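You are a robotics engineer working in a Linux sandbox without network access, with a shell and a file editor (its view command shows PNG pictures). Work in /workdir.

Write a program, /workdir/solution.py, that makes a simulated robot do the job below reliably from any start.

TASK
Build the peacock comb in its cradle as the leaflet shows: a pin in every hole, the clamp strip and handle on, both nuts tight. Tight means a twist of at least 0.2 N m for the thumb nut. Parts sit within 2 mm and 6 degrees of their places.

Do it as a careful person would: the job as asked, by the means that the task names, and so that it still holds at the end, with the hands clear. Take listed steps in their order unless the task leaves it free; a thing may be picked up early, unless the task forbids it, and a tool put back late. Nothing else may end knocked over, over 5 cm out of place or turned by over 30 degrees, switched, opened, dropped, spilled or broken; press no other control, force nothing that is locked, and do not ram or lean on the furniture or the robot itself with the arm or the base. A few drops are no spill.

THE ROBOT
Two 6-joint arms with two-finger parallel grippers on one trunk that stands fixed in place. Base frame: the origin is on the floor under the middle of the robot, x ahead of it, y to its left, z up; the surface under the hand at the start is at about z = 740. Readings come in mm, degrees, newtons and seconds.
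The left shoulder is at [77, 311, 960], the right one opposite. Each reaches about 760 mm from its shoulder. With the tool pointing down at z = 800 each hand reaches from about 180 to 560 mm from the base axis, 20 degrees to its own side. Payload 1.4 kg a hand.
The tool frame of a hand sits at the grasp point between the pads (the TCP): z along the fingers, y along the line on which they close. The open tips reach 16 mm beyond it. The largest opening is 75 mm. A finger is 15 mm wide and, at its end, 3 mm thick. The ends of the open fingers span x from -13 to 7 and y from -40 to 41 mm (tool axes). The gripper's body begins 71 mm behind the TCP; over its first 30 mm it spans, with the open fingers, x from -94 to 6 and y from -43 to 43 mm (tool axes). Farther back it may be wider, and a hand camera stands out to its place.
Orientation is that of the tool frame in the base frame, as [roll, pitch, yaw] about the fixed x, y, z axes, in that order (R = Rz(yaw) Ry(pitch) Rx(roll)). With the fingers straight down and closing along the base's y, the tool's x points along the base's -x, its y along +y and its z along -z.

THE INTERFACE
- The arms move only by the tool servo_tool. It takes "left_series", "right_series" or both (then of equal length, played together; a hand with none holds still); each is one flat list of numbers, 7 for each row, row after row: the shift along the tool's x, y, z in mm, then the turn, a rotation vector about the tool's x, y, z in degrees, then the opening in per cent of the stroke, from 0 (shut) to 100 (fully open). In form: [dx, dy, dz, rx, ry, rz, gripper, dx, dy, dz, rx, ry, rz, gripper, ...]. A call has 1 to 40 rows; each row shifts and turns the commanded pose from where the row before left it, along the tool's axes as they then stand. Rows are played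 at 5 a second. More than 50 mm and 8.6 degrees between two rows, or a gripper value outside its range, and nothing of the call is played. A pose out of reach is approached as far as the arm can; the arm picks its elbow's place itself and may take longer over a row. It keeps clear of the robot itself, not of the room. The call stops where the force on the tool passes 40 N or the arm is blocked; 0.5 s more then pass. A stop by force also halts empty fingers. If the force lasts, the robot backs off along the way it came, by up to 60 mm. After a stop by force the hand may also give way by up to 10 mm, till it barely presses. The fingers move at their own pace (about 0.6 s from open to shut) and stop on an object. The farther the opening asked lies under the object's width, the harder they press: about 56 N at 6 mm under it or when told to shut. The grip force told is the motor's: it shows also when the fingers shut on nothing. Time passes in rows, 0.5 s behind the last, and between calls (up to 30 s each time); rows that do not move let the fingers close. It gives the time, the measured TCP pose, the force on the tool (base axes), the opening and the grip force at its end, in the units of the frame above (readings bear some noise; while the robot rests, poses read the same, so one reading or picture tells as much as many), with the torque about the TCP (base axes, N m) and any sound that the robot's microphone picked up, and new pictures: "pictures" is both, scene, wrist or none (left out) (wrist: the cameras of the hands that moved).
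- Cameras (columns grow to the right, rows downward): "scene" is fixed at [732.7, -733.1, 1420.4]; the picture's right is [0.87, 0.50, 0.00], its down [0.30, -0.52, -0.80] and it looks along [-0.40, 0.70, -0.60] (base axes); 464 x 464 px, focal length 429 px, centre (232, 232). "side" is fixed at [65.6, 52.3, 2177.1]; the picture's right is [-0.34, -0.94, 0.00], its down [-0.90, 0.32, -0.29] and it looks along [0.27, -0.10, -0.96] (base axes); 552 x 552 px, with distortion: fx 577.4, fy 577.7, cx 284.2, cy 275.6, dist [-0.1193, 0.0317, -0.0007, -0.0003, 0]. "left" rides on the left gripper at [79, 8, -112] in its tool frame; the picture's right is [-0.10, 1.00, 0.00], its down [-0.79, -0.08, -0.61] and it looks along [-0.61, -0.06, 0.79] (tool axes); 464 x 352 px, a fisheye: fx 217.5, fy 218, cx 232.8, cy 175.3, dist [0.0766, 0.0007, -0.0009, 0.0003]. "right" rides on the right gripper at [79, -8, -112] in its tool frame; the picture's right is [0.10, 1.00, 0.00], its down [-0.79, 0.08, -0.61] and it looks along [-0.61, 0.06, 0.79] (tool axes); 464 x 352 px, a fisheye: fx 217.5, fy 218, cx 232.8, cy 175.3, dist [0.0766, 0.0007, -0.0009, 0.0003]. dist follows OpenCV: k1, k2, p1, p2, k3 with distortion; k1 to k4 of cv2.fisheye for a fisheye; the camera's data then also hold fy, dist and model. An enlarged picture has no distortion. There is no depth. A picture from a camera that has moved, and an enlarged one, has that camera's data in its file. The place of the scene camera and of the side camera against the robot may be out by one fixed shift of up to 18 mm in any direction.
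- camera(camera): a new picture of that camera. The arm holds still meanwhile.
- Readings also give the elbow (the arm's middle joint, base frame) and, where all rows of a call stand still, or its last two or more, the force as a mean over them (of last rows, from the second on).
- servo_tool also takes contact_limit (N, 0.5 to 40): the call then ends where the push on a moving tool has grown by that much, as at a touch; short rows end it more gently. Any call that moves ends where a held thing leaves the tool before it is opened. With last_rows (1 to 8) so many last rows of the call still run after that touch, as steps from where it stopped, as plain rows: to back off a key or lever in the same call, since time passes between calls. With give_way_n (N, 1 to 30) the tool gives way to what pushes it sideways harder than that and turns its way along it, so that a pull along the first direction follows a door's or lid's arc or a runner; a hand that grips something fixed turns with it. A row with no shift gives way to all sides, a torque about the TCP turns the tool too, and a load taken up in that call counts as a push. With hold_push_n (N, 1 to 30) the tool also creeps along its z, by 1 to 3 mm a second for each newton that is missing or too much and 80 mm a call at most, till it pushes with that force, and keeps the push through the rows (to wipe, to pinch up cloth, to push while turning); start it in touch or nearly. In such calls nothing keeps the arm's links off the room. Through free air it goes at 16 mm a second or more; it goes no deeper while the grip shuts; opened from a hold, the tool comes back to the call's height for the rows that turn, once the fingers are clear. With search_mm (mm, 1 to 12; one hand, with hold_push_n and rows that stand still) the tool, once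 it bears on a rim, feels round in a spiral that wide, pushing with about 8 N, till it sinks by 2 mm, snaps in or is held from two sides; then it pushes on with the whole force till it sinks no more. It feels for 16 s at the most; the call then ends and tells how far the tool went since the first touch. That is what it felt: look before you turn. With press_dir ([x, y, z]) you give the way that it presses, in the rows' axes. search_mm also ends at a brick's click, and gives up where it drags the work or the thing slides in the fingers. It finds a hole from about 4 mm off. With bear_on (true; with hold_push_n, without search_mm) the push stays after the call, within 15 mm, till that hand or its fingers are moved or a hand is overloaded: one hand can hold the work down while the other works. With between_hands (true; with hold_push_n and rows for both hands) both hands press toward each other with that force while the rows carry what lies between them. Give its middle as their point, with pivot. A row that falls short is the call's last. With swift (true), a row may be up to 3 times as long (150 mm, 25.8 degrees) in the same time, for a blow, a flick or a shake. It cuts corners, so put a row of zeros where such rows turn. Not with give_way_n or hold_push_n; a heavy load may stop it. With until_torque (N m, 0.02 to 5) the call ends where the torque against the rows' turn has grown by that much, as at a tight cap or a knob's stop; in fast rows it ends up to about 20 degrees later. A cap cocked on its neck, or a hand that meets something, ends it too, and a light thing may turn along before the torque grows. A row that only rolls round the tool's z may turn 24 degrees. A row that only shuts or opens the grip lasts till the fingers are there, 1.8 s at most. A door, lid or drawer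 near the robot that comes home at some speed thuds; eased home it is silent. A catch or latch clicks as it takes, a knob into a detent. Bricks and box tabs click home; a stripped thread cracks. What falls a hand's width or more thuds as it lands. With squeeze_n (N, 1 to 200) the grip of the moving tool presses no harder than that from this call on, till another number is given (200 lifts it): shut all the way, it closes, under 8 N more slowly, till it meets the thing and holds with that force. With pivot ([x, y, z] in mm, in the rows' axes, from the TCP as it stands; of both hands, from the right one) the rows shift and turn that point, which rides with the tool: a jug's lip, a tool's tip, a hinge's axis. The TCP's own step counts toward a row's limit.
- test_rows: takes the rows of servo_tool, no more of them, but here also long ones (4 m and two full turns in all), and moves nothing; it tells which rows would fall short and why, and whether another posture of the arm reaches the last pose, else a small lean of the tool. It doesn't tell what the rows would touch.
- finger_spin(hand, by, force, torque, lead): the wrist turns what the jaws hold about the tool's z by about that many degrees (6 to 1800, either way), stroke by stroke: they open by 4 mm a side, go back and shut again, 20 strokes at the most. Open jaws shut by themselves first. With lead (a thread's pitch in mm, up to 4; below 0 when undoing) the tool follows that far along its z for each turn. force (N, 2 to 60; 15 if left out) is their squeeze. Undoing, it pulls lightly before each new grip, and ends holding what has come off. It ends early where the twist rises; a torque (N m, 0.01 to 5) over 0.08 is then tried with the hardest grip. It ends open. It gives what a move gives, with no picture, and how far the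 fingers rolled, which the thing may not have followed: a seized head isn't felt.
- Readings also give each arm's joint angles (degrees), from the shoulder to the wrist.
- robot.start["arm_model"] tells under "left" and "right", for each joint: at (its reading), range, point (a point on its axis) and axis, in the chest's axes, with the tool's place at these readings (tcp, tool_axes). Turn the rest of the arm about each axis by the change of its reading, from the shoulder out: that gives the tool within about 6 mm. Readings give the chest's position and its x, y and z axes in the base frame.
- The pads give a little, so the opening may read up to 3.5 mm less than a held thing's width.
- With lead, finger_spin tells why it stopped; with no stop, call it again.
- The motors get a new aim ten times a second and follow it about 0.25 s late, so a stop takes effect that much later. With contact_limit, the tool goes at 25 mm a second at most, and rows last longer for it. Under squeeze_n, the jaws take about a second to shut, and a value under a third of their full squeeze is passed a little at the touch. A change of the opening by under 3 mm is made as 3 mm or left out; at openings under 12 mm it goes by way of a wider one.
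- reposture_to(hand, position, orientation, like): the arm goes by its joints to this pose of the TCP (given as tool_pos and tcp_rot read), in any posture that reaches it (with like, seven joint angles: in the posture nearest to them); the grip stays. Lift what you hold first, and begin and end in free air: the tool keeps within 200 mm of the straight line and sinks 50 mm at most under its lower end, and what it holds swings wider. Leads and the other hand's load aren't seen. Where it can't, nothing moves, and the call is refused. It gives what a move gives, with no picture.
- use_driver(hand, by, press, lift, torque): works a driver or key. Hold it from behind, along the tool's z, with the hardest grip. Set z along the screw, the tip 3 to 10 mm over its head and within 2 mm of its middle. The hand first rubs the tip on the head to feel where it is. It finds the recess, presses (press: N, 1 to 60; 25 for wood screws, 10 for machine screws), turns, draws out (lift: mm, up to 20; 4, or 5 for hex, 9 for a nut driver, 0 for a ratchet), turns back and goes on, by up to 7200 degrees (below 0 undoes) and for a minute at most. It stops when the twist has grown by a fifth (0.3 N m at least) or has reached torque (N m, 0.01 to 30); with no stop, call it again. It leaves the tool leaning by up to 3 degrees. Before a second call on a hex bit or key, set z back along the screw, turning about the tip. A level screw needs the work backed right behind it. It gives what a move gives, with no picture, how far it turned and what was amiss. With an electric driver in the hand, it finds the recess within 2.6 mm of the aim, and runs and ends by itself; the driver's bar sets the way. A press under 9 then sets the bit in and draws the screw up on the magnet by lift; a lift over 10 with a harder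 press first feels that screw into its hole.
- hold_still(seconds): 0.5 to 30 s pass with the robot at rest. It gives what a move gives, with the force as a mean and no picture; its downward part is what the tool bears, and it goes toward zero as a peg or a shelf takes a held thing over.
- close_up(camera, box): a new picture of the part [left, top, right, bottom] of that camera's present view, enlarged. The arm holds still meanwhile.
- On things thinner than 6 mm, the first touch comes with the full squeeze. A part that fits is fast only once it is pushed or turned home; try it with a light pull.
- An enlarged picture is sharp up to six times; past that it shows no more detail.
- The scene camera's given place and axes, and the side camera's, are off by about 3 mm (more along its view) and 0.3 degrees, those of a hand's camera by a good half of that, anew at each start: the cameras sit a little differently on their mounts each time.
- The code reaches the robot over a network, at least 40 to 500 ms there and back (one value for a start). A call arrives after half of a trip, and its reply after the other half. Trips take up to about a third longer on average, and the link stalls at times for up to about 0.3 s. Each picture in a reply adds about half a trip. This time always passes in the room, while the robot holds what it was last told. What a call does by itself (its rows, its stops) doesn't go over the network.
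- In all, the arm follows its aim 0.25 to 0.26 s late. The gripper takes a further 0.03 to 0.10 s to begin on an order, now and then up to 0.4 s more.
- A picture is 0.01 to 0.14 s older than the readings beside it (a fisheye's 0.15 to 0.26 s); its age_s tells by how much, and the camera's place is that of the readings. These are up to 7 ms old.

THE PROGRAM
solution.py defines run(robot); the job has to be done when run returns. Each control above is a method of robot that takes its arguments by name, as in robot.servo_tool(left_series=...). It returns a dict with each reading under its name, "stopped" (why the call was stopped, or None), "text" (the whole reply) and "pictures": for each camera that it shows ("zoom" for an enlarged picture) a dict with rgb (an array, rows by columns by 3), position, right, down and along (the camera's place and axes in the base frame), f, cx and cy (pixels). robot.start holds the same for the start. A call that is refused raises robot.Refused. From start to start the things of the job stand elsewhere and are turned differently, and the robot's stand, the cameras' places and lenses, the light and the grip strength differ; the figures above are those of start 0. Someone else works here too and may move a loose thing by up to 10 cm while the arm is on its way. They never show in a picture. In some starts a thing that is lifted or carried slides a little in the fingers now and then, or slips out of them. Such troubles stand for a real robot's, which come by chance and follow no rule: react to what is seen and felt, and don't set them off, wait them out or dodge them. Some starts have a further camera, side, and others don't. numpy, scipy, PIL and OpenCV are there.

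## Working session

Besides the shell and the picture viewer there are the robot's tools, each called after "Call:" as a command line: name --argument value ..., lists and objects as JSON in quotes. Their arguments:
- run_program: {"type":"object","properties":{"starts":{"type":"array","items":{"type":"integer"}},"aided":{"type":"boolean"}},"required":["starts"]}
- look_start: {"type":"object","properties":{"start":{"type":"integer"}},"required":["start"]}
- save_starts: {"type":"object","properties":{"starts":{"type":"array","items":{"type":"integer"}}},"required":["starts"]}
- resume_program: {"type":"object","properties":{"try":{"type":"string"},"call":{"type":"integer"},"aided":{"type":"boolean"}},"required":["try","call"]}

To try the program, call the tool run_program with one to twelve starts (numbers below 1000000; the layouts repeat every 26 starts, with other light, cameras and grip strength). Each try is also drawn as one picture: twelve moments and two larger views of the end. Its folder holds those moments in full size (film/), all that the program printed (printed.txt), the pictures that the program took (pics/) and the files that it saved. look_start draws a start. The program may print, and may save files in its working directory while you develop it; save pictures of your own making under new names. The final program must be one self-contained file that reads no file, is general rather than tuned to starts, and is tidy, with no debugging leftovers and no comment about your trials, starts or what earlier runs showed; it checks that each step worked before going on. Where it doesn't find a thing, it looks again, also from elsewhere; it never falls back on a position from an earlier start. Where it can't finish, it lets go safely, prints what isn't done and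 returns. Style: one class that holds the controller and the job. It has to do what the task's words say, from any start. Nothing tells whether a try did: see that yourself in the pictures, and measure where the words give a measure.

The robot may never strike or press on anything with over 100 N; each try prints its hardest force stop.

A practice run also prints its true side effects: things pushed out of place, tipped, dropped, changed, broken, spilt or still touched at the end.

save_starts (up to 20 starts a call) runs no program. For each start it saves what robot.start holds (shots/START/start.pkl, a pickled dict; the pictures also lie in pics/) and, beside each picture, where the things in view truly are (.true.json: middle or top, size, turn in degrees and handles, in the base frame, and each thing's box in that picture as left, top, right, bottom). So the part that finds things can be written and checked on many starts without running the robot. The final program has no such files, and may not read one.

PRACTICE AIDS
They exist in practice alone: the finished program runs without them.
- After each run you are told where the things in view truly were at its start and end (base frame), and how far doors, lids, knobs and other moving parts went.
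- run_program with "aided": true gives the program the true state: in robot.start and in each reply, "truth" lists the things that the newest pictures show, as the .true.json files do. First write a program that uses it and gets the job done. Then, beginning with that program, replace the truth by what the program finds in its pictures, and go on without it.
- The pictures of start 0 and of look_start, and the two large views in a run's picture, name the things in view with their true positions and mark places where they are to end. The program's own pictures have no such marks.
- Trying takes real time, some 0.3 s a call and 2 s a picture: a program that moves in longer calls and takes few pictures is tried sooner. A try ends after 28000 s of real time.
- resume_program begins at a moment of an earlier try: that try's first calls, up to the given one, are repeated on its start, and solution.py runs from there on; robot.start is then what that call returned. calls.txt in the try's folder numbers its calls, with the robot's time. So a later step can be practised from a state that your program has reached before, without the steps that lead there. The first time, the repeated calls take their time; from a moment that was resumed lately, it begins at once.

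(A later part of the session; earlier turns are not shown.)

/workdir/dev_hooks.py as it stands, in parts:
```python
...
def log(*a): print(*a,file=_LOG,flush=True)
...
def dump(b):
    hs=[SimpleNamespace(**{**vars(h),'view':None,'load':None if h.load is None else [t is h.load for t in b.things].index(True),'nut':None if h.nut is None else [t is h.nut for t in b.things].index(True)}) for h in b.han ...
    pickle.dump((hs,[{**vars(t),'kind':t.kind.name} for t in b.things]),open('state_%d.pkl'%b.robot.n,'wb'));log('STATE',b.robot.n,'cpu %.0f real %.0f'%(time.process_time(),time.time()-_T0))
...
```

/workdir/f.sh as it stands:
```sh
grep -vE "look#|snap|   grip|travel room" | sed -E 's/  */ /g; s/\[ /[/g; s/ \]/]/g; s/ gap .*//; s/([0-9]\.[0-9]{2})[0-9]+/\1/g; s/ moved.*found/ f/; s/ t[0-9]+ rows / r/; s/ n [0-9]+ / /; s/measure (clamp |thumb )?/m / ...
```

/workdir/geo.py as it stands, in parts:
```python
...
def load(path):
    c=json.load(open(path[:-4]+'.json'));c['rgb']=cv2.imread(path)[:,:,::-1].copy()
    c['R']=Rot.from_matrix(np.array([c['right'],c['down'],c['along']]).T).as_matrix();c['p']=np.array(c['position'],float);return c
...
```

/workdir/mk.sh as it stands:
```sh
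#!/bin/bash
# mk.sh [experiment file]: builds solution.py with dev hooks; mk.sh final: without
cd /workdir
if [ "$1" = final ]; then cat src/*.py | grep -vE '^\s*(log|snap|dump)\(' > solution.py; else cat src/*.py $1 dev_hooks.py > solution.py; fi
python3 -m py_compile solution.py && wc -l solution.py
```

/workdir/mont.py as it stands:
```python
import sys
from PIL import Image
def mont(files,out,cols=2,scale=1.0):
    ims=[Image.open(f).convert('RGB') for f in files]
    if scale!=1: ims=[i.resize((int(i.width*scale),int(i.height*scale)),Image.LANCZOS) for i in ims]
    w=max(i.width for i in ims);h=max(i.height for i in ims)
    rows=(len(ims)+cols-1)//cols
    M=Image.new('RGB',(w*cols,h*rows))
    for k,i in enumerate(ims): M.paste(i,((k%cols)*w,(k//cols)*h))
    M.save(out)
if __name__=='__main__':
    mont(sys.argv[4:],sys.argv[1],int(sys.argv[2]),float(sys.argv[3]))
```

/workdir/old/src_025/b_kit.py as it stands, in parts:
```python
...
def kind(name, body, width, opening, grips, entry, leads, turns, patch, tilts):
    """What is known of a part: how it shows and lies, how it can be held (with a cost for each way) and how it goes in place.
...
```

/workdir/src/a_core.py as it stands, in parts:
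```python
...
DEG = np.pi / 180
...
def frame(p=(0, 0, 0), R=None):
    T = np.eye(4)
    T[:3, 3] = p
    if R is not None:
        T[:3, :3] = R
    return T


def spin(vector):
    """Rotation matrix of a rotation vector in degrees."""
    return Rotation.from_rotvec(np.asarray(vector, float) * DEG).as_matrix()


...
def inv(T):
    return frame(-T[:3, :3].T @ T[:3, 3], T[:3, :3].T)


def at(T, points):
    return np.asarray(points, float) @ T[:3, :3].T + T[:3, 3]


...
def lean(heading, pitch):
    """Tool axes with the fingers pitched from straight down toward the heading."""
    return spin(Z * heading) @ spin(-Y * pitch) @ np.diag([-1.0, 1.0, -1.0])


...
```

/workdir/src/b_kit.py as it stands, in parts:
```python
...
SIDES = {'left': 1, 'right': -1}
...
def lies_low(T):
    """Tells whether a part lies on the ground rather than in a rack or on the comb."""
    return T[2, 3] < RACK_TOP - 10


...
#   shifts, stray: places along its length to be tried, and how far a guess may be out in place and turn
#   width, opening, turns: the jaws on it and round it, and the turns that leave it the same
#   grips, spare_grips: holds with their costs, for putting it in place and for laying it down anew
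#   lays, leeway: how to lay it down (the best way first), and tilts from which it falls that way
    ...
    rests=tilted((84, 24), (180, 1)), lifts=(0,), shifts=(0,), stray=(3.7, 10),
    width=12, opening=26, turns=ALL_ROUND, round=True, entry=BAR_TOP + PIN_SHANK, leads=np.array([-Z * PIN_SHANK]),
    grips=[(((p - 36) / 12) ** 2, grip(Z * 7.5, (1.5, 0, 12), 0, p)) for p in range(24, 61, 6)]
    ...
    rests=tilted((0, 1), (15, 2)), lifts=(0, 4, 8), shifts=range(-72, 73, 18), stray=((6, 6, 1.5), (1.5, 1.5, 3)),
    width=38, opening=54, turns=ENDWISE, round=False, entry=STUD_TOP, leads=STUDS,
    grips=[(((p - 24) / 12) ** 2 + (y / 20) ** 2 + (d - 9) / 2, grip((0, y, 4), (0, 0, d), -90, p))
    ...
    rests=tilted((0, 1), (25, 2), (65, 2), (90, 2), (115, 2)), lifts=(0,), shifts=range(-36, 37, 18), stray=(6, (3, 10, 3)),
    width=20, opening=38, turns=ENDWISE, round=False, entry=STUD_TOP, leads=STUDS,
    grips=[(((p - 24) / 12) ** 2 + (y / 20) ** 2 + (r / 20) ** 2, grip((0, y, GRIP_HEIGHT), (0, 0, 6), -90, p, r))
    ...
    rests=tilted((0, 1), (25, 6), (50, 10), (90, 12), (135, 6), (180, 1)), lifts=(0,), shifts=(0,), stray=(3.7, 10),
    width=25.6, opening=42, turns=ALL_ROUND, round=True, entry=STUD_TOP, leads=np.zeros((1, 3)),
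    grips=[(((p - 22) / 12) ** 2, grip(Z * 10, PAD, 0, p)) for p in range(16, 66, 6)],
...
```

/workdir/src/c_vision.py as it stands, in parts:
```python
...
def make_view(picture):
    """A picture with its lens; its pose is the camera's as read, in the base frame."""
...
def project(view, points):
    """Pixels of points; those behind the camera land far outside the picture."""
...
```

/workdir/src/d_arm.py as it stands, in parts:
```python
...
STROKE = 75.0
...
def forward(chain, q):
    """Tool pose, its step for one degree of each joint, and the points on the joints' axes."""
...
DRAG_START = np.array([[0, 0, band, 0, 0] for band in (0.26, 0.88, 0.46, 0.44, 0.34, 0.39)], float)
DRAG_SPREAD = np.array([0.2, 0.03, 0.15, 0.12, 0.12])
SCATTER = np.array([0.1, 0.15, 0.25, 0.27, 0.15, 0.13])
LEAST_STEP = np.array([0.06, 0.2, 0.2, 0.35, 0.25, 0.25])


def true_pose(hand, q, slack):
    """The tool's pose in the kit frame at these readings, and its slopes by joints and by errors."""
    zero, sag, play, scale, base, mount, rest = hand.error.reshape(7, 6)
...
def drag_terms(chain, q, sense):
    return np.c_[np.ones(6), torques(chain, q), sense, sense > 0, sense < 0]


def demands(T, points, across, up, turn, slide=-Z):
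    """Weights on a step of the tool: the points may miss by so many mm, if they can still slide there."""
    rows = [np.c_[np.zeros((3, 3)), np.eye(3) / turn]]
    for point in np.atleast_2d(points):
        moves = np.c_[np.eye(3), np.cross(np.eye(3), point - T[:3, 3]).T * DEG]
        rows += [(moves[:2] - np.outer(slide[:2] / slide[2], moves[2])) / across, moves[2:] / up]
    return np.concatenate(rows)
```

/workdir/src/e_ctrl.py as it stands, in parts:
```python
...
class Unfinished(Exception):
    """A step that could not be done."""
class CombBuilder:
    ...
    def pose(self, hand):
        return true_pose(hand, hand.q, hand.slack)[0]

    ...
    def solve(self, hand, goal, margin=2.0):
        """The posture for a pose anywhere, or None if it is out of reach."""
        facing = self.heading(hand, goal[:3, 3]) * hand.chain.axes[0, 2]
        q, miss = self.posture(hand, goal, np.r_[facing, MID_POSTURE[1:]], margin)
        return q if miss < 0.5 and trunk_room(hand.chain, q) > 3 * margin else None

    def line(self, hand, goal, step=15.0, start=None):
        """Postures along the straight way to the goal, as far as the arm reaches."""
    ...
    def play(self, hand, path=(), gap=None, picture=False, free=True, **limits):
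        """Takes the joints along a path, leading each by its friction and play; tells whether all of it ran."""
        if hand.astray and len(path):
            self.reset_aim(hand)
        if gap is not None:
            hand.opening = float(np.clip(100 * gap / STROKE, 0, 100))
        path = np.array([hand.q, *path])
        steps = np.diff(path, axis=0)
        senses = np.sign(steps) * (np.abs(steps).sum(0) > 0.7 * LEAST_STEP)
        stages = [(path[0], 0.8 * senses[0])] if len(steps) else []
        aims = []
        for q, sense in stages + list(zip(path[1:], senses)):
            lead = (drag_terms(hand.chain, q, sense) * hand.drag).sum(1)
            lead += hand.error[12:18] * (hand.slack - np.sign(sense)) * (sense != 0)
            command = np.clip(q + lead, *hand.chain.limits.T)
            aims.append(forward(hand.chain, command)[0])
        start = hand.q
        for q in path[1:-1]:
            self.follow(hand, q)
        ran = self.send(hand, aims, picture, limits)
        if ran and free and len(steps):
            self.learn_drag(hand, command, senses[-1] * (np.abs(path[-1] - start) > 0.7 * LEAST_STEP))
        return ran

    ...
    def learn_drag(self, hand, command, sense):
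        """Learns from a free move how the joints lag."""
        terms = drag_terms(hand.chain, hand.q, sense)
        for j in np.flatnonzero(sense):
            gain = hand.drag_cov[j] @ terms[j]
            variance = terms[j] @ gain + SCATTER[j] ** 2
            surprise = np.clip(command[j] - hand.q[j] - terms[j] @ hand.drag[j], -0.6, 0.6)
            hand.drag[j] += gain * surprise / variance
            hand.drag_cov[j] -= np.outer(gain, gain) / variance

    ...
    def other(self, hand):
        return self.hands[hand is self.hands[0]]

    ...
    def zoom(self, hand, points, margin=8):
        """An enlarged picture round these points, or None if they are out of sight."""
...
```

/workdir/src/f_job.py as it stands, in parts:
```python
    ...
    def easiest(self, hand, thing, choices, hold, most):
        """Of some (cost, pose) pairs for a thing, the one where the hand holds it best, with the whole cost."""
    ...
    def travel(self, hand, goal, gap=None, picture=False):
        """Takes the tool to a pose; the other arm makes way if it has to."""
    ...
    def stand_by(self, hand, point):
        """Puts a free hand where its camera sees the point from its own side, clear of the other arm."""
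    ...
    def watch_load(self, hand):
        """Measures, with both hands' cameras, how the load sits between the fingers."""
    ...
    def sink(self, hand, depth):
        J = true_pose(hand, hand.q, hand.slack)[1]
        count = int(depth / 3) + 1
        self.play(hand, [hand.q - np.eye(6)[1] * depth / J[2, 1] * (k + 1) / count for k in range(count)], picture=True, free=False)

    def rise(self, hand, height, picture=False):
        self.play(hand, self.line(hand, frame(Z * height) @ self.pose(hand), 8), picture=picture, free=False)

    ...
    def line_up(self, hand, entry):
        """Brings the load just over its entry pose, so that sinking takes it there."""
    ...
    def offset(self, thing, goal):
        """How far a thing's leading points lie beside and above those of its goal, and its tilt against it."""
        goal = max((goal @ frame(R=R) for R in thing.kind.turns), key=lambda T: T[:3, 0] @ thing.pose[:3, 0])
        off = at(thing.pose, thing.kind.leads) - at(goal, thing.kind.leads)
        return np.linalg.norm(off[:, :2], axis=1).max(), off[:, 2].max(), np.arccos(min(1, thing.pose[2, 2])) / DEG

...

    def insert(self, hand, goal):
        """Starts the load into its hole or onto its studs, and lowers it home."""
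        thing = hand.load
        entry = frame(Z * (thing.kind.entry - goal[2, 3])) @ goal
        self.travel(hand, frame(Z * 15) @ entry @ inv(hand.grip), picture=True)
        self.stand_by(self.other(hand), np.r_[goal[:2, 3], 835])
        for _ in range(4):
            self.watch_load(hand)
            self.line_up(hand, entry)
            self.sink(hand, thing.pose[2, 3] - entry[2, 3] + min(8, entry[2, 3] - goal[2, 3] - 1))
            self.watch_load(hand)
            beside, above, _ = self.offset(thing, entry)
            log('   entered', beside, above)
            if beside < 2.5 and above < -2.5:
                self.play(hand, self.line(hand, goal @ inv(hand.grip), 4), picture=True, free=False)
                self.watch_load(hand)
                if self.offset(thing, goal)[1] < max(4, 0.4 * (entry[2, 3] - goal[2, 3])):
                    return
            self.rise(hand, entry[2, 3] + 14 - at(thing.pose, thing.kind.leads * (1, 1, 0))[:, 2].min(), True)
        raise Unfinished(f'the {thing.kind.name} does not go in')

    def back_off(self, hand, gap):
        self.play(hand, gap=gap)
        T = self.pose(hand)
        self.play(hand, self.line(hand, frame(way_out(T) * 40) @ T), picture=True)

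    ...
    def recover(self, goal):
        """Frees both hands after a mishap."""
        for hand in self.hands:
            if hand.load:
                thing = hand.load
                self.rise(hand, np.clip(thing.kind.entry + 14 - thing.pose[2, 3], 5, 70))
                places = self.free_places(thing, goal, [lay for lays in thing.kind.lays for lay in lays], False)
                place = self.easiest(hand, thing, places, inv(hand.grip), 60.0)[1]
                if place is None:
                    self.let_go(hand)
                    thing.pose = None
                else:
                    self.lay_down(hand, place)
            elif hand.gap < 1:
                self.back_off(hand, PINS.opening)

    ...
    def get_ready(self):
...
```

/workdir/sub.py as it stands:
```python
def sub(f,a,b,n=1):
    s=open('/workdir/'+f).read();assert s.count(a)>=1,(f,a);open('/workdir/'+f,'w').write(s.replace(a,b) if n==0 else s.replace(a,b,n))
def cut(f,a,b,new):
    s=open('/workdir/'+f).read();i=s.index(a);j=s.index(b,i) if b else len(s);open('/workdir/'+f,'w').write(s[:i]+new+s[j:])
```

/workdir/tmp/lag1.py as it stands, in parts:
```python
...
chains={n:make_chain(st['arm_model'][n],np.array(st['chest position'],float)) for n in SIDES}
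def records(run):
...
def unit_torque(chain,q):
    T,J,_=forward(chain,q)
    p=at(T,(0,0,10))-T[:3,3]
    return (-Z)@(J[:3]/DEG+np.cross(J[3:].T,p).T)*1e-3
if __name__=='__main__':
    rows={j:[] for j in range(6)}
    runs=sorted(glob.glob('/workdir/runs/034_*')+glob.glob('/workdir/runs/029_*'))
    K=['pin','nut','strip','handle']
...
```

```bash
cd /workdir; cat > tmp/lag2.py <<'EOF'
exec(open('/workdir/tmp/lag1.py').read().split("if __name__")[0])
import os
if os.path.exists('/workdir/tmp/lagrec.pkl'): REC=pickle.load(open('/workdir/tmp/lagrec.pkl','rb'))
else:
    REC=[]
    for run in sorted(glob.glob('/workdir/runs/034_*')+glob.glob('/workdir/runs/029_*')):
        R=list(records(run))
        for d in R: d['u']=unit_torque(chains[d['h']],d['q'])
        for h in SIDES: REC.append([d for d in R if d['h']==h])
    pickle.dump(REC,open('/workdir/tmp/lagrec.pkl','wb'))
W={'':0,'pin':0.13,'nut':0.42,'strip':0.7,'handle':1.25};C=np.array([.72,.72,.72,5.7,5.7,5.7])
def replay(payload=1,unint=0,start=DRAG_START,spreadv=DRAG_SPREAD,scatter=SCATTER,fade=15,clip=0.6,moved=0):
    E={k:[[] for j in range(6)] for k in W}
    for R in REC:
        drag=start.copy();cov=np.tile(np.diag(spreadv**2),(6,1,1))
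        for d in R:
            keep=np.r_[1,1,1,np.full(2,np.exp(-np.linalg.norm(d['q']-d['q0'])/fade))]
            drag=drag*keep;cov=cov*np.outer(keep,keep)+np.diag((1-keep**2)*spreadv**2)
            if not d['free'] or not len(d['path']): continue
            path=np.r_[[d['q0']],d['path']];steps=np.diff(path,axis=0)
            sense=np.sign(steps[-1])*(np.abs(path[-1]-path[0])>0.7*LEAST_STEP)
            got=d['q']-d['q0'];lag=d['cmd']-d['q']+payload*C*d['u']*W[d['load']]
            if np.abs(lag).max()>3: continue
            s2=np.where((sense==0)&(np.abs(got)>unint)&(unint>0),np.sign(got),sense)
            terms=np.c_[np.ones(6),d['tau'],s2,s2>0,s2<0]
            for j in np.flatnonzero(s2):
                e=lag[j]-terms[j]@drag[j]
                if sense[j] and np.abs(path[-1]-path[0]).max()<3: E[d['load']][j].append(e)
                g=cov[j]@terms[j];v=terms[j]@g+scatter[j]**2
                drag[j]+=g*np.clip(e,-clip,clip)/v;cov[j]-=np.outer(g,g)/v
    return E
def show(tag,E):
    print(tag);
    for k in W: print('  %-7s'%k,np.array([np.sqrt(np.mean(np.square(e))) for e in E[k]]),np.array([np.mean(e) for e in E[k]]),[len(e) for e in E[k]])
if __name__=='__main__':
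    show('now',replay(0));show('payload',replay(1));show('payload+unint',replay(1,0.25))
EOF
python3 tmp/lag2.py
```

```text
now
          [0.12 0.3  0.26 0.32 0.23 0.17] [ 0.02  0.08 -0.04  0.04  0.    0.03] [231, 790, 221, 441, 574, 922]
  pin     [ nan 0.18 0.35 0.27 0.18 0.17] [  nan  0.01 -0.08 -0.07  0.1   0.01] [0, 212, 88, 165, 10, 203]
  nut     [0.04 0.23 0.34 0.28 0.2  0.16] [ 0.04 -0.07 -0.13 -0.04  0.04  0.04] [1, 50, 27, 34, 11, 49]
  strip   [0.23 0.4  0.69 0.19 0.22 0.14] [ 0.1  -0.13  0.1  -0.03 -0.13  0.04] [8, 112, 103, 10, 84, 54]
  handle  [0.11 0.24 0.32 0.54 0.18 0.14] [-0.08 -0.17 -0.08 -0.42  0.01 -0.05] [3, 147, 145, 201, 76, 112]
payload
          [0.12 0.29 0.26 0.31 0.24 0.17] [ 0.02  0.05 -0.04  0.01 -0.    0.02] [231, 790, 221, 441, 574, 922]
  pin     [ nan 0.18 0.35 0.26 0.17 0.17] [  nan  0.04 -0.05 -0.01  0.1   0.01] [0, 212, 88, 165, 10, 203]
  nut     [0.04 0.21 0.32 0.26 0.19 0.16] [ 0.04 -0.01 -0.08  0.08  0.03  0.04] [1, 50, 27, 34, 11, 49]
  strip   [0.23 0.37 0.71 0.23 0.18 0.15] [ 0.1  -0.01  0.2   0.12  0.01  0.04] [8, 112, 103, 10, 85, 55]
  handle  [0.11 0.18 0.32 0.26 0.13 0.13] [-0.08  0.03  0.08  0.09 -0.    0.02] [3, 147, 145, 201, 76, 112]
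payload+unint
          [0.12 0.29 0.26 0.32 0.24 0.17] [ 0.02  0.05 -0.04  0.01 -0.    0.03] [231, 790, 221, 441, 574, 922]
  pin     [ nan 0.18 0.35 0.26 0.17 0.17] [  nan  0.04 -0.05 -0.01  0.09  0.01] [0, 212, 88, 165, 10, 203]
  nut     [0.04 0.22 0.32 0.26 0.2  0.16] [ 0.04 -0.02 -0.08  0.07  0.03  0.04] [1, 50, 27, 34, 11, 49]
  strip   [0.23 0.34 0.68 0.23 0.19 0.15] [ 0.1   0.01  0.18  0.12 -0.    0.04] [8, 112, 103, 10, 85, 55]
  handle  [0.11 0.18 0.31 0.25 0.13 0.13] [-0.08  0.04  0.07  0.09 -0.    0.02] [3, 147, 145, 201, 76, 112]
numpy/_core/fromnumeric.py:3860: RuntimeWarning: Mean of empty slice.
  return _methods._mean(a, axis=axis, dtype=dtype,
numpy/_core/_methods.py:144: RuntimeWarning: invalid value encountered in scalar divide
  ret = ret.dtype.type(ret / rcount)
```

```bash
cd /workdir; cat > tmp/lag3.py <<'EOF'
exec(open('/workdir/tmp/lag2.py').read().split("if __name__")[0])
for r in (34,67):
  print(r)
  for d in records('/workdir/runs/034_start%d'%r):
    if d['load']=='strip' and d['n']<(345 if r==34 else 302) and len(d['path']):
        print(d['n'],'q',d['q'][1:4].round(0),'want',(d['path'][-1]-d['q0'])[1:4],'got',(d['q']-d['q0'])[1:4],'lag',(d['cmd']-d['q'])[1:4],'' if d['free'] else 'c')
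EOF
python3 tmp/lag3.py | sed 's/  */ /g'
```

```text
Traceback (most recent call last):
  File "/workdir/tmp/lag3.py", line 1, in <module>
    exec(open('/workdir/tmp/lag2.py').read().split("if __name__")[0])
    ~~~~^^^^^^^^^^^^^^^^^^^^^^^^^^^^^^^^^^^^^^^^^^^^^^^^^^^^^^^^^^^^^
  File "<string>", line 1
    exec(open('/workdir/tmp/lag1.py').read().split("
                                                   ^
SyntaxError: unterminated string literal (detected at line 1)
```

```bash
cd /workdir; sed -i '1s/.*/from lag2 import */' tmp/lag3.py; sed -i '1s/.*/from lag1 import */' tmp/lag2.py; cd tmp; python3 lag3.py | sed 's/  */ /g; s/\[ /[/g; s/ \]/]/g'
```

```text
34
279 q [25. 117. 32.] want [-4.08 -1.84 5.92] got [-3.96 -1.7 5.6] lag [-0.81 -1.03 0.78] c
280 q [48. 61. 53.] want [23.32 -57.77 21.24] got [23.27 -56.65 20.9] lag [0.74 -0.79 -0.03] 
284 q [50. 59. 53.] want [1.07 -1.45 0.] got [1.46 -2.08 0.14] lag [0.31 -0.29 -0.08] 
285 q [50. 59. 53.] want [-0.26 0.36 0.] got [-0.02 -0.08 0.24] lag [-1.08 0.62 -0.17] 
289 q [51. 59. 53.] want [1.62 0. 0.] got [1.18 0.29 -0.55] lag [1.03 -0.56 0.6] c
292 q [50. 56. 57.] want [-0.45 -3.63 4.08] got [-0.47 -3.17 4.07] lag [-0.94 -1.29 0.48] c
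295 q [51. 56. 56.] want [0.72 0. -1.3] got [0.27 0.19 -1.62] lag [1.11 -0.46 -0.03] 
296 q [52. 56. 56.] want [0.46 0. 0.] got [0.84 -0.22 0.48] lag [0.42 -0.08 -0.42] 
297 q [51. 56. 56.] want [-0.29 0. 0.] got [-0.07 -0. 0.] lag [-1.19 -0.29 0.06] 
301 q [51. 55. 57.] want [0. -0.55 0.] got [0.05 -1.24 0.41] lag [-0.17 -0.14 -0.36] 
302 q [52. 56. 56.] want [0.29 0. 0.] got [0.17 0.82 -0.71] lag [0.82 -1.06 0.75] 
306 q [53. 56. 56.] want [1.6 0. 0.] got [1.26 0.13 -0.49] lag [1.07 -0.34 0.53] c
309 q [52. 52. 60.] want [-0.31 -4.3 4.61] got [-0.54 -3.94 4.57] lag [-0.83 -1.12 0.52] c
312 q [50. 58. 55.] want [-2.03 5.99 -5.98] got [-1.63 5.72 -5.48] lag [-1.29 0.51 -0.83] 
313 q [50. 58. 55.] want [0. -0.47 0.] got [-0.01 -0.06 -0.13] lag [-0.14 -1.24 0.18] 
317 q [50. 57. 55.] want [0.3 -0.65 0.] got [0.19 -0.46 -0.28] lag [0.86 -1.15 0.34] 
321 q [51. 57. 55.] want [0. 0. 0.] got [0.17 -0.41 0.1] lag [-0.32 0.15 -0.06] 
322 q [51. 57. 55.] want [0.25 0. 0.] got [0.32 -0.17 -0.1] lag [0.67 -0.12 0.15] 
323 q [51. 57. 55.] want [0. 0. 0.] got [-0.03 -0.01 0.11] lag [-0.13 -0.25 -0.07] 
327 q [51. 57. 55.] want [0. 0. 0.] got [0.15 -0.09 -0.24] lag [-0.29 -0.19 0.29] 
331 q [52. 57. 54.] want [1.53 0. 0.] got [1.07 0.09 -0.48] lag [1.18 -0.35 0.52] c
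334 q [51. 53. 59.] want [-0.36 -3.82 4.18] got [-0.43 -4.77 4.94] lag [-0.99 -0. -0.3] c
337 q [54. 51. 59.] want [2.14 -0.98 0.] got [2.36 -1.23 -0.12] lag [0.52 -0.59 0.14] 
341 q [54. 52. 59.] want [1.71 0. 0.] got [0.67 0.66 -0.75] lag [1.67 -0.93 0.8] c
344 q [54. 49. 62.] want [-0.07 -4.07 4.15] got [-0.34 -2.95 3.57] lag [0.11 -2.02 1.03] c
67
254 q [27. 115. 36.] want [-3.96 -1.79 5.76] got [-3.86 -1.92 5.8] lag [-0.92 -0.66 0.43] c
255 q [52. 55. 58.] want [24.23 -59.41 22.13] got [24.47 -59.78 22.83] lag [0.48 -0.33 -0.28] 
259 q [54. 53. 58.] want [1.8 -1.41 0.] got [2.04 -2. 0.09] lag [0.38 -0.06 -0.17] 
260 q [54. 54. 59.] want [0. 0.39 0.] got [0.01 0.79 0.09] lag [-0.15 0.04 -0.16] 
261 q [54. 53. 59.] want [0. -0.41 0.] got [-0. -0.6 0.11] lag [-0.13 -0.44 -0.16] 
265 q [54. 53. 58.] want [1.65 0. 0.] got [0.71 0.4 -0.47] lag [1.51 -0.54 0.4] c
268 q [54. 51. 62.] want [-0.2 -3.6 3.81] got [-0.22 -2.47 3.38] lag [-0.87 -1.75 0.77] c
271 q [52. 56. 57.] want [-1.91 4.69 -5.23] got [-1.58 4.82 -5.07] lag [-1.23 0.27 -0.75] 
272 q [52. 55. 57.] want [0. -0.51 0.] got [-0. -0.52 0.06] lag [-0.15 -0.72 -0.12] 
276 q [53. 56. 56.] want [1.62 0. 0.] got [0.92 0.13 -0.31] lag [1.38 -0.31 0.25] c
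279 q [53. 52. 61.] want [-0.31 -3.35 3.67] got [-0.2 -3.62 4.18] lag [-1.11 -0.52 -0.08] c
282 q [55. 50. 61.] want [1.79 -1.49 0.] got [2.25 -2.07 0.08] lag [0.21 -0.15 -0.14] 
283 q [55. 50. 61.] want [-0.32 0.4 0.] got [-0.09 -0.03 0.23] lag [-1.33 0.86 -0.3] 
287 q [56. 50. 61.] want [1.65 0. 0.] got [1.08 -0. -0.13] lag [1.05 -0.11 0.05] c
290 q [56. 45. 66.] want [-0.02 -4.18 4.21] got [0.08 -4.82 4.9] lag [-0.3 -0.03 -0.28] c
293 q [54. 52. 59.] want [-2.27 7.08 -6.51] got [-1.89 6.88 -6.29] lag [-1.5 0.67 -0.79] 
294 q [54. 52. 59.] want [0. -0.39 0.] got [0. -0.68 0.01] lag [-0.26 -0.42 -0.09] 
298 q [55. 52. 59.] want [1.79 0. 0.] got [1.22 0.15 -0.21] lag [1.17 -0.29 0.14] c
301 q [55. 49. 63.] want [-0.14 -4.15 4.29] got [-0.27 -3.38 3.92] lag [0.75 -1.49 0.8] c
```

```bash
cd /workdir/tmp; cat > lag4.py <<'EOF'
from lag2 import *
out=[]
for R in REC:
    rows=[]
    for d in R:
        if not len(d['path']) or not d['free']: continue
        path=np.r_[[d['q0']],d['path']];st=np.diff(path,axis=0);s=np.sign(st[-1])
        tail=path[-1]-path[max(0,len(path)-4)]
        ok=(np.abs(tail)>0.8)&(np.sign(tail)==s)
        lag=d['cmd']-d['q']+C*d['u']*W[d['load']]
        if np.abs(lag).max()<3: rows.append((d,s,ok,lag,st[-1]))
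    res=np.full((len(rows),6),np.nan)
    for j in range(6):
        k=[i for i,r in enumerate(rows) if r[2][j]]
        A=np.array([[1,rows[i][1][j],rows[i][0]['tau'][j]] for i in k]);y=np.array([rows[i][3][j] for i in k])
        x=np.linalg.solve(A.T@A+1e-2*np.eye(3),A.T@y);res[k,j]=y-A@x
    for r,e in zip(rows,res):
        if r[2][1:4].all():
            T,J,_=forward(chains[r[0]['h']],r[0]['q'])
            out.append(np.r_[r[0]['q'][2],e[1:4],r[4][1:4],J[:3,1:4]@e[1:4],J[3:,1:4]@e[1:4],len(r[0]['path'])])
O=np.array(out)
for lo,hi in((30,60),(60,80),(80,100),(100,170)):
    o=O[(O[:,0]>=lo)&(O[:,0]<hi)];w,v=np.linalg.eigh(np.cov(o[:,1:4].T))
    print(lo,hi,len(o),'sd',np.sqrt(w),'main',v[:,2],'cart sd',o[:,7:10].std(0),'corr w/ last step',np.corrcoef(o[:,2],o[:,4:7].T)[0,1:])
o=O[O[:,0]<70];print(np.histogram(o[:,2],np.arange(-1.5,1.6,.25))[0])
EOF
python3 lag4.py
```

```text
30 60 105 sd [0.1  0.18 0.64] main [-0.39  0.77 -0.51] cart sd [0.68 0.37 1.25] corr w/ last step [-0.12  0.17 -0.07]
60 80 1001 sd [0.09 0.15 0.5 ] main [-0.4   0.74 -0.53] cart sd [0.63 0.38 1.08] corr w/ last step [-0.14  0.13 -0.11]
80 100 291 sd [0.12 0.23 0.42] main [-0.39  0.74 -0.55] cart sd [0.93 0.49 1.62] corr w/ last step [-0.06 -0.04  0.05]
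100 170 584 sd [0.13 0.22 0.33] main [-0.36  0.69 -0.62] cart sd [0.97 0.34 1.35] corr w/ last step [-0.17 -0.13  0.16]
[  1   5  19  64 147 205 178 126  53  19   1   2]
```

```bash
cd /workdir; python3 - <<'EOF'
exec(open('sub.py').read())
f='src/b_kit.py'
sub(f,'''#   width, opening, turns: the jaws on it and round it, and the turns that leave it the same
''','''#   weight, width, opening, turns: its weight in N, the jaws on it and round it, and the turns that leave it the same
''')
sub(f,'    width=12, opening=26,','    weight=0.13, width=12, opening=26,')
sub(f,'    width=38, opening=54,','    weight=0.7, width=38, opening=54,')
sub(f,'    width=20, opening=38,','    weight=1.25, width=20, opening=38,')
sub(f,'    width=25.6, opening=42,','    weight=0.42, width=25.6, opening=42,')
f='src/d_arm.py'
sub(f,'''LEAST_STEP = np.array([0.06, 0.2, 0.2, 0.35, 0.25, 0.25])
''','''LEAST_STEP = np.array([0.06, 0.2, 0.2, 0.35, 0.25, 0.25])

# Degrees by which each joint gives under one N m.
GIVE = np.array([0.72, 0.72, 0.72, 5.7, 5.7, 5.7])
''')
sub(f,'''def demands(''','''def droop(hand, q):
    """How far the hand's load pulls each joint off its command."""
    return -GIVE * hand.load.kind.weight * forward(hand.chain, q)[1][2] / DEG / 1000 if hand.load else np.zeros(6)


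def demands(''')
f='src/e_ctrl.py'
sub(f,'lead = (drag_terms(hand.chain, q, sense) * hand.drag).sum(1)\n','lead = (drag_terms(hand.chain, q, sense) * hand.drag).sum(1) - droop(hand, q)\n')
sub(f,'''        terms = drag_terms(hand.chain, hand.q, sense)
''','''        terms, lag = drag_terms(hand.chain, hand.q, sense), command + droop(hand, hand.q) - hand.q
''')
sub(f,'np.clip(command[j] - hand.q[j] - terms[j] @ hand.drag[j], -0.6, 0.6)','np.clip(lag[j] - terms[j] @ hand.drag[j], -0.6, 0.6)')
f='src/f_job.py'
cut(f,'    def insert(self, hand, goal):','    def back_off(','''    def start_in(self, hand, entry, goal):
        """Sinks the load from over its entry pose, and farther if it only rubs; tells whether it has entered."""
        thing = hand.load
        for depth in (8, 18):
            self.sink(hand, thing.pose[2, 3] - max(entry[2, 3] - depth, goal[2, 3] + 9 - depth))
            self.watch_load(hand)
            beside, above, _ = self.offset(thing, entry)
            log('   entered', beside, above)
            if beside > 2.5 or above < -2.5:
                return beside < 2.5
        return False

    def insert(self, hand, goal):
        """Starts the load into its hole or onto its studs, and lowers it home."""
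        thing = hand.load
        entry = frame(Z * (thing.kind.entry - goal[2, 3])) @ goal
        self.travel(hand, frame(Z * 15) @ entry @ inv(hand.grip), picture=True)
        self.stand_by(self.other(hand), np.r_[goal[:2, 3], 835])
        for _ in range(5):
            self.watch_load(hand)
            self.line_up(hand, entry)
            if self.start_in(hand, entry, goal):
                self.play(hand, self.line(hand, goal @ inv(hand.grip), 4), picture=True, free=False)
                self.watch_load(hand)
                if self.offset(thing, goal)[1] < max(4, 0.4 * (entry[2, 3] - goal[2, 3])):
                    return
            self.rise(hand, entry[2, 3] + 14 - at(thing.pose, thing.kind.leads * (1, 1, 0))[:, 2].min(), True)
        raise Unfinished(f'the {thing.kind.name} does not go in')

''')
sub(f,'''                place = self.easiest(hand, thing, places, inv(hand.grip), 60.0)[1]
''','''                places += [(10, thing.last)] * int(lies_low(thing.last))
                place = self.easiest(hand, thing, places, inv(hand.grip), 60.0)[1]
''')
EOF
./mk.sh; sed -n '/def lay_down/,/def mount/p' src/f_job.py; sed -n '/MISHAP/,+12p' runs/034_start67/dev.txt | head -20 | ./f.sh 100; grep -B32 -A3 "MISHAP" runs/034_start56/dev.txt | ./f.sh 150
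```

```text
1629 solution.py
    def lay_down(self, hand, place):
        """Lets the load go just over the board; it is then to be found anew."""
        thing = hand.load
        self.travel(hand, frame(Z * 20) @ place @ inv(hand.grip), picture=True)
        with suppress(Unfinished):
            self.watch_load(hand)
        G = place @ inv(hand.grip)
        self.play(hand, self.line(hand, frame(Z * 3) @ G, 5))
        self.sink(hand, max(1, at(thing.pose, thing.kind.body.points)[:, 2].min() - BOARD_TOP))
        self.let_go(hand)
        thing.last, thing.pose = None, None

    def recover(self, goal):
        """Frees both hands after a mishap."""
        for hand in self.hands:
            if hand.load:
                thing = hand.load
                self.rise(hand, np.clip(thing.kind.entry + 14 - thing.pose[2, 3], 5, 70))
                places = self.free_places(thing, goal, [lay for lays in thing.kind.lays for lay in lays], False)
                places += [(10, thing.last)] * int(lies_low(thing.last))
                place = self.easiest(hand, thing, places, inv(hand.grip), 60.0)[1]
                if place is None:
                    self.let_go(hand)
                    thing.pose = None
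                else:
                    self.lay_down(hand, place)
            elif hand.gap < 1:
                self.back_off(hand, PINS.opening)

    def mount(self, thing, goal):
MISHAP the clamp strip does not go in
#302 l r1 at [-1.2 6.1 879.1] err [0. 0. 2.1 0. -0. -0.] dq [-0. 0. -1.2 1.2 -0. -0.] F [0.8, -0.1, 
#303 l r0 at [-1.4 6.4 877.5] err [-0.2 0.2 -1.6 0.1 0.1 0.] dq F [-0.8, 1.4, 0.1] [-0.04, -0.06, -0
#304 l r3 at [0.4 6.2 919.3] err [0.1 -0.2 1.8 -0.1 -0.2 0.] dq [-0.1 3.5 -15.7 12.3 -0. -0.1] F [-6
#305 l r23 at [-189.3 189.3 1000.7] err [0.7 -0.7 0.7 -0.3 -0.3 -0.2] dq [-9.1 -63. 72.2 -12.5 29.3 
#306 r r12 at [-191. -191.2 1002.5] err [-1. -1.3 2.5 0.2 -0.3 -0.] dq [-3.4 -1.8 -11.2 34.7 13.8 29
PLAN thumb nut direct right 3.49 [0.58 0.02 -0.81] [0.62 0.17 -0.77] [0. -108. 838.]
#585 r r21 at [-49.4 -106.9 814.6] err [1.2 -0.7 1.4 0.2 0. -0.] dq [58.6 31.7 11.2 -62.3 19.6 43.6] F [-0.2, -0.2, 1.4] [0.02, 0.02, 0.02]
 m nut [-46.92 -104.97 753.59] [0.06 -0.02 1.] f 0.27 1 merit 0.27
#587 r r2 at [-53.4 -105.4 788.9] err [-1. 0.4 -0.5 0.1 -0.2 0.] dq [0.5 3. 3.2 -7.3 0.6 0.2] F [0.2, -0.7, 1.6] [0.0, 0.05, 0.04]
 wide [-46.5 -104.93 753.28] merit 0.29 for 0.23
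 m nut [-47.33 -104.88 753.54] [0.06 -0.02 1.] f 0.23 1 merit 0.23
#589 r r3 at [-52.5 -104.9 776.7] err [0.3 0.5 2.3 0.3 -0.5 0.1] dq [0. 2.4 0.3 -2.7 0.1 -0.] F [-1.9, -0.9, 3.4] [0.15, -0.15, 0.05]
#590 r r1 at [-52.2 -104.6 776.5] err [1.5 0.9 2.8 0.3 -0.4 0.] dq [0. 0.4 0. 0. 0. 0.] F [-2.6, -2.2, 3.6] [0.22, -0.23, 0.05]
#591 r r1 at [-51.4 -104.3 776.4] err [2. 1.1 2.8 0.4 -0.6 -0.1] dq [0. 0.4 0. 0. 0. -0.2] F [-2.6, -1.5, 2.6] [0.18, -0.23, -0.02]
#592 r r1 at [-50.8 -104.3 776.3] err [1.9 1. 3.1 0.4 -0.5 -0.3] dq [0. 0.4 0. 0. 0. -0.4] F [-2.8, -1.0, 3.8] [0.18, -0.31, 0.01]
#593 r r1 at [-52.8 -105.2 781.8] err [0. 0.4 0.4 0.1 -0.2 0.1] dq [-0. -0.9 -0.7 2.6 0. 0.1] F [-0.5, -0.3, -1.6] [0.05, -0.03, -0.01]
#594 r r3 at [-50.2 -103.8 777.4] err [2.6 1.5 4.1 0.4 -0.7 0.1] dq [-0. 1.4 0.1 -1.3 0. 0.1] F [-2.7, -2.0, 2.7] [0.16, -0.25, 0.04]
#595 r r1 at [-49.3 -104. 777.4] err [2.6 1.2 4.4 0.5 -0.8 -0.3] dq [0. 0.6 0. 0. 0. -0.5] F [-3.4, -1.5, 4.7] [0.19, -0.3, 0.01]
#596 r r1 at [-49.4 -103.8 777.3] err [3.4 1.6 3.9 0.4 -0.9 0.2] dq [0. 0.4 0. 0.7 0. 0.4] F [-3.0, -2.2, 3.1] [0.15, -0.36, 0.08]
#597 r r1 at [-49.6 -103.8 777.2] err [3.2 1.7 3.8 0.5 -0.9 0.] dq [0. 0.4 0. 0.7 0. 0.] F [-4.1, -1.6, 4.1] [0.2, -0.46, 0.07]
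#598 r r1 at [-53.1 -105.3 779.4] err [-0.3 0.2 -1.9 -0.1 0.2 0.1] dq [-0. -1. -0.2 2.1 -0. 0.] F [-0.4, 0.1, -1.9] [-0.03, -0.04, 0.0]
#599 r r2 at [-50.6 -104. 776.9] err [2.2 1.4 3.6 0.3 -0.6 0.1] dq [-0. 1. 0.4 -1.6 0. 0.1] F [-1.3, 0.3, 3.8] [0.11, -0.29, 0.03]
#600 r r1 at [-49.7 -103.7 776.9] err [2.4 1.4 3.9 0.5 -0.7 -0.3] dq [0. 0.5 0. 0. 0. -0.5] F [-2.7, -2.4, 4.2] [0.19, -0.33, 0.02]
#601 r r1 at [-49.8 -103.6 776.9] err [3. 1.6 3.5 0.5 -0.9 -0.] dq [0. 0.3 0. 0.7 0. 0.] F [-2.5, -0.7, 4.6] [0.18, -0.38, 0.06]
#602 r r1 at [-49.8 -103.4 776.8] err [3. 1.8 3.3 0.4 -0.8 0.1] dq [0. 0.3 0. 0.6 0. 0.] F [-2.0, -1.7, 4.1] [0.17, -0.39, 0.05]
#603 r r1 at [-52.4 -105.1 781.4] err [0.5 0.5 0.1 0.1 -0.2 0.2] dq [-0.1 -1. -0.2 2.2 0.1 0.2] F [0.4, 1.1, -1.4] [-0.01, -0.04, 0.02]
#604 r r3 at [-52.6 -105. 775.3] err [0.3 0.4 2. 0.2 -0.3 0.2] dq [0. 1.3 0.1 -1.2 0.1 0.2] F [-2.3, -1.1, 3.5] [0.2, -0.34, 0.06]
#605 r r0 at [-52.6 -105. 775.3] err [0. -0. -0. 0. -0. 0.] dq F [-1.6, 0.3, 4.3] [0.11, -0.28, 0.04]
#606 r r3 at [-51.4 -105.5 816.3] err [1.2 0.6 1. 0.1 -0.3 -0.1] dq [-0.2 -6.2 -1.8 8. -0.1 -0.1] F [-1.3, 0.5, -2.1] [-0.01, -0.04, -0.06]
MISHAP the fingers missed the thumb nut
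#607 l r19 at [-189.3 189.6 1002.] err [0.7 -0.4 2. 0.1 -0.4 0.4] dq [-0.8 -49.8 46.6 -2.1 -14.9 -47.] F [2.7, -1.7, 1.9] [0.04, 0.04, 0.01]
```

```bash
cd /workdir; grep -A14 "MISHAP" runs/034_start56/dev.txt | grep PLAN; grep -A40 "MISHAP" runs/034_start56/dev.txt | sed -n '/PLAN/,$p' | ./f.sh 150 | head -9; cat > exp/e15.py <<'EOF'

def run(robot):
    import json
    for cam in ('scene','side','right','left'):
        if cam in ('side',):
            try: p=robot.camera(camera=cam)['pictures'][cam]
            except Exception: continue
        else: p=robot.camera(camera=cam)['pictures'][cam]
        cv2.imwrite('z_%s.png'%cam,np.asarray(p['rgb'])[:,:,::-1])
        if cam in('scene','side','left'):
            v=make_view(p);u=project(v,np.array([[480.,-110,840]]))[0];print(cam,u)
            h=39 if cam!='left' else 70
            try:
                z=robot.close_up(camera=cam,box=[int(u[0]-h),int(u[1]-h),int(u[0]+h),int(u[1]+h)])['pictures']['zoom']
                cv2.imwrite('zz_%s.png'%cam,np.asarray(z['rgb'])[:,:,::-1])
            except Exception as e: print(e)
EOF
./mk.sh exp/e15.py
```

```text
1645 solution.py
```

Call:
resume_program --try "034_start56" --call 591

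```text
start 56: the program ran to its end; ended at 1294 s after 7 calls; force stops 0; side effects: peacock handle is still touched; picture: runs/035_start56/film.png
truly, at the start (base frame, mm): comb pin middle [531.0, 180.0, 788.0], turned -90.0 degrees; comb pin middle [531.0, 222.0, 788.0], turned -90.0 degrees; comb pin middle [531.0, 264.0, 788.0], turned -90.0 degrees; comb pin middle [531.0, 306.0, 788.0], turned -90.0 degrees; comb pin middle [531.0, -220.0, 788.0], turned -90.0 degrees; comb pin middle [531.0, -262.0, 788.0], turned -90.0 degrees; comb pin middle [531.0, -304.0, 788.0], turned -90.0 degrees; comb pin middle [531.0, -346.0, 788.0], turned -90.0 degrees; clamp strip middle [406.0, 180.0, 765.0], turned -90.0 degrees; comb handle middle [406.0, -220.0, 775.0], turned -90.0 degrees; thumb nut middle [466.0, -125.0, 760.0], turned 28.0 degrees; thumb nut middle [321.0, -119.0, 752.0], turned 163.0 degrees
truly, at the end (base frame, mm): comb pin middle [500.0, 57.0, 790.0], turned -105.0 degrees; comb pin middle [500.0, 13.0, 790.0], turned -105.0 degrees; comb pin middle [522.0, -10.0, 790.0], turned -120.0 degrees; comb pin middle [522.0, 34.0, 790.0], turned -119.0 degrees; comb pin middle [500.0, -31.0, 790.0], turned -75.0 degrees; comb pin middle [500.0, -75.0, 790.0], turned -60.0 degrees; comb pin middle [522.0, -97.0, 790.0], turned -75.0 degrees; comb pin middle [522.0, -54.0, 790.0], turned -60.0 degrees; clamp strip middle [512.0, -20.0, 825.0], turned -90.0 degrees; comb handle middle [512.0, -20.0, 851.0], turned -90.0 degrees; thumb nut middle [466.0, -125.0, 760.0], turned 28.0 degrees; thumb nut middle [511.0, 88.0, 839.0], turned -131.0 degrees; kit board middle [481.0, -20.0, 773.0], turned -90.0 degrees; comb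 bar middle [511.0, -20.0, 821.0], turned -90.0 degrees; leaflet middle [802.0, 68.0, 873.0], turned -100.0 degrees
scene [290.82 236.15]
side [298.15 262.53]
left [-10000. -10000.]
-10070 is not a number from 0 to 464
```

```bash
cd /workdir; ls runs/035_start56 runs/035_start56/film | head -30; python3 mont.py tmp/m.jpg 2 1.3 runs/035_start56/zz_scene.png runs/035_start56/zz_side.png; grep -n "PLAN thumb" runs/034_start56/dev.txt
```

```text
runs/035_start56:
calls.txt
dev.txt
film
film.png
log.pkl
pics
printed.txt
solution.py
z_left.png
z_right.png
z_scene.png
z_side.png
zz_scene.png
zz_side.png

runs/035_start56/film:
00_0s.png
01_40s.png
02_96s.png
03_149s.png
04_218s.png
05_306s.png
06_469s.png
07_647s.png
08_802s.png
09_946s.png
10_1171s.png
11_1294s.png
865:PLAN thumb nut DETOUR right 2.4515751324215675 [ 0.23 -0.2  -0.95] [ 0.26 -0.46 -0.85] [-105.63  -88.92  755.05]
918:PLAN thumb nut direct left 0.43328117847863884 [ 0.27 -0.31 -0.91] [ 0.41 -0.23 -0.88] [  0. 108. 838.]
1204:PLAN thumb nut direct right 3.494338032316966 [ 0.58  0.02 -0.81] [ 0.62  0.17 -0.77] [   0. -108.  838.]
1294:PLAN thumb nut direct right 3.4460004495502212 [ 0.62 -0.16 -0.77] [ 0.56  0.32 -0.77] [   0. -108.  838.]
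```

View /workdir/tmp/m.jpg

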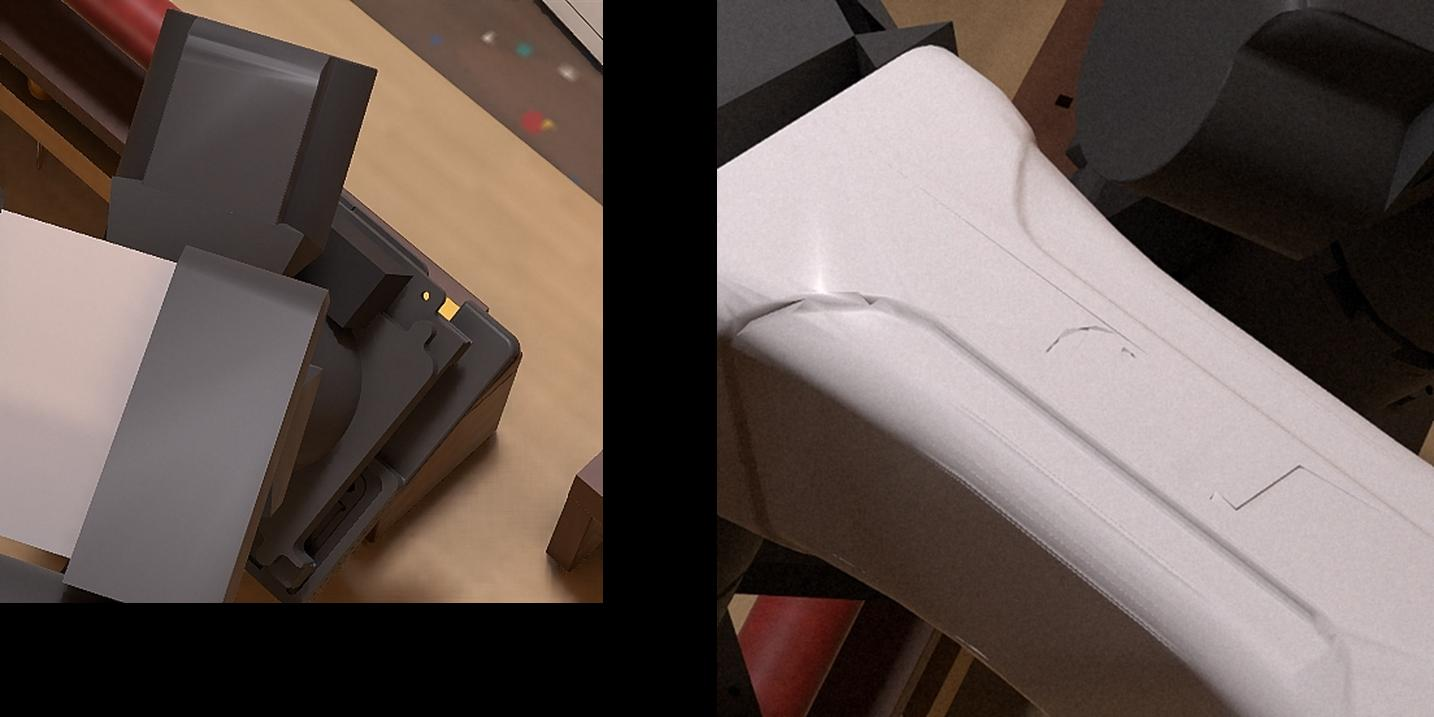

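```bash
cd /workdir; cat > exp/e16.py <<'EOF'

def run(robot):
    b=CombBuilder(robot);b.get_ready();L,R=b.hands
    out=[]
    b.travel(R,frame((-170,-190,930),lean(55,50)),STROKE,True)
    for head,pitch,roll in ((-30,10,0),(0,35,0),(-35,25,35),(-100,-15,0),(40,15,0),(-70,55,0)):
        T=frame((-50,80,885),lean(head,pitch)@spin(Z*0))@frame(R=spin(X*roll))
        if b.solve(L,T) is None: log('no',head,pitch);continue
        b.travel(L,T,42,True);R.view=None
        v=b.zoom(R,at(b.pose(L),[(x,y,z) for x in(10,-105) for y in(-50,50) for z in(16,-105)]),0)
        if v is None: continue
        out.append((v.rgb.astype(np.uint8),{k:getattr(v,k) for k in('pose','f','centre','lens','dist','size')},b.pose(L),L.gap))
    pickle.dump(out,open('hand.pkl','wb'))
EOF
./mk.sh exp/e16.py
```

```text
1642 solution.py
```

Call:
run_program --starts '[0]' --aided true

```text
start 0: the program ran to its end; ended at 90 s after 30 calls; force stops 0; side effects: none; picture: runs/036_start0/film.png
truly, at the start (base frame, mm): comb pin middle [531.0, 180.0, 788.0], turned -90.0 degrees; comb pin middle [531.0, 222.0, 788.0], turned -90.0 degrees; comb pin middle [531.0, 264.0, 788.0], turned -90.0 degrees; comb pin middle [531.0, 306.0, 788.0], turned -90.0 degrees; comb pin middle [531.0, -220.0, 788.0], turned -90.0 degrees; comb pin middle [531.0, -262.0, 788.0], turned -90.0 degrees; comb pin middle [531.0, -304.0, 788.0], turned -90.0 degrees; comb pin middle [531.0, -346.0, 788.0], turned -90.0 degrees; clamp strip middle [406.0, 180.0, 765.0], turned -90.0 degrees; comb handle middle [406.0, -220.0, 775.0], turned -90.0 degrees; thumb nut middle [428.0, -66.0, 760.0], turned 125.0 degrees; thumb nut middle [456.0, -192.0, 760.0], turned -65.0 degrees
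truly, at the end (base frame, mm): comb pin middle [531.0, 180.0, 788.0], turned -90.0 degrees; comb pin middle [531.0, 222.0, 788.0], turned -90.0 degrees; comb pin middle [531.0, 264.0, 788.0], turned -90.0 degrees; comb pin middle [531.0, 306.0, 788.0], turned -90.0 degrees; comb pin middle [531.0, -220.0, 788.0], turned -90.0 degrees; comb pin middle [531.0, -262.0, 788.0], turned -90.0 degrees; comb pin middle [531.0, -304.0, 788.0], turned -90.0 degrees; comb pin middle [531.0, -346.0, 788.0], turned -90.0 degrees; clamp strip middle [406.0, 180.0, 765.0], turned -90.0 degrees; comb handle middle [406.0, -220.0, 775.0], turned -90.0 degrees; thumb nut middle [428.0, -66.0, 760.0], turned 125.0 degrees; thumb nut middle [456.0, -192.0, 760.0], turned -65.0 degrees; comb bar middle [511.0, -20.0, 821.0], turned -90.0 degrees; kit board middle [481.0, -20.0, 773.0], turned -90.0 degrees; leaflet middle [774.0, 61.0, 873.0], turned -90.0 degrees
```

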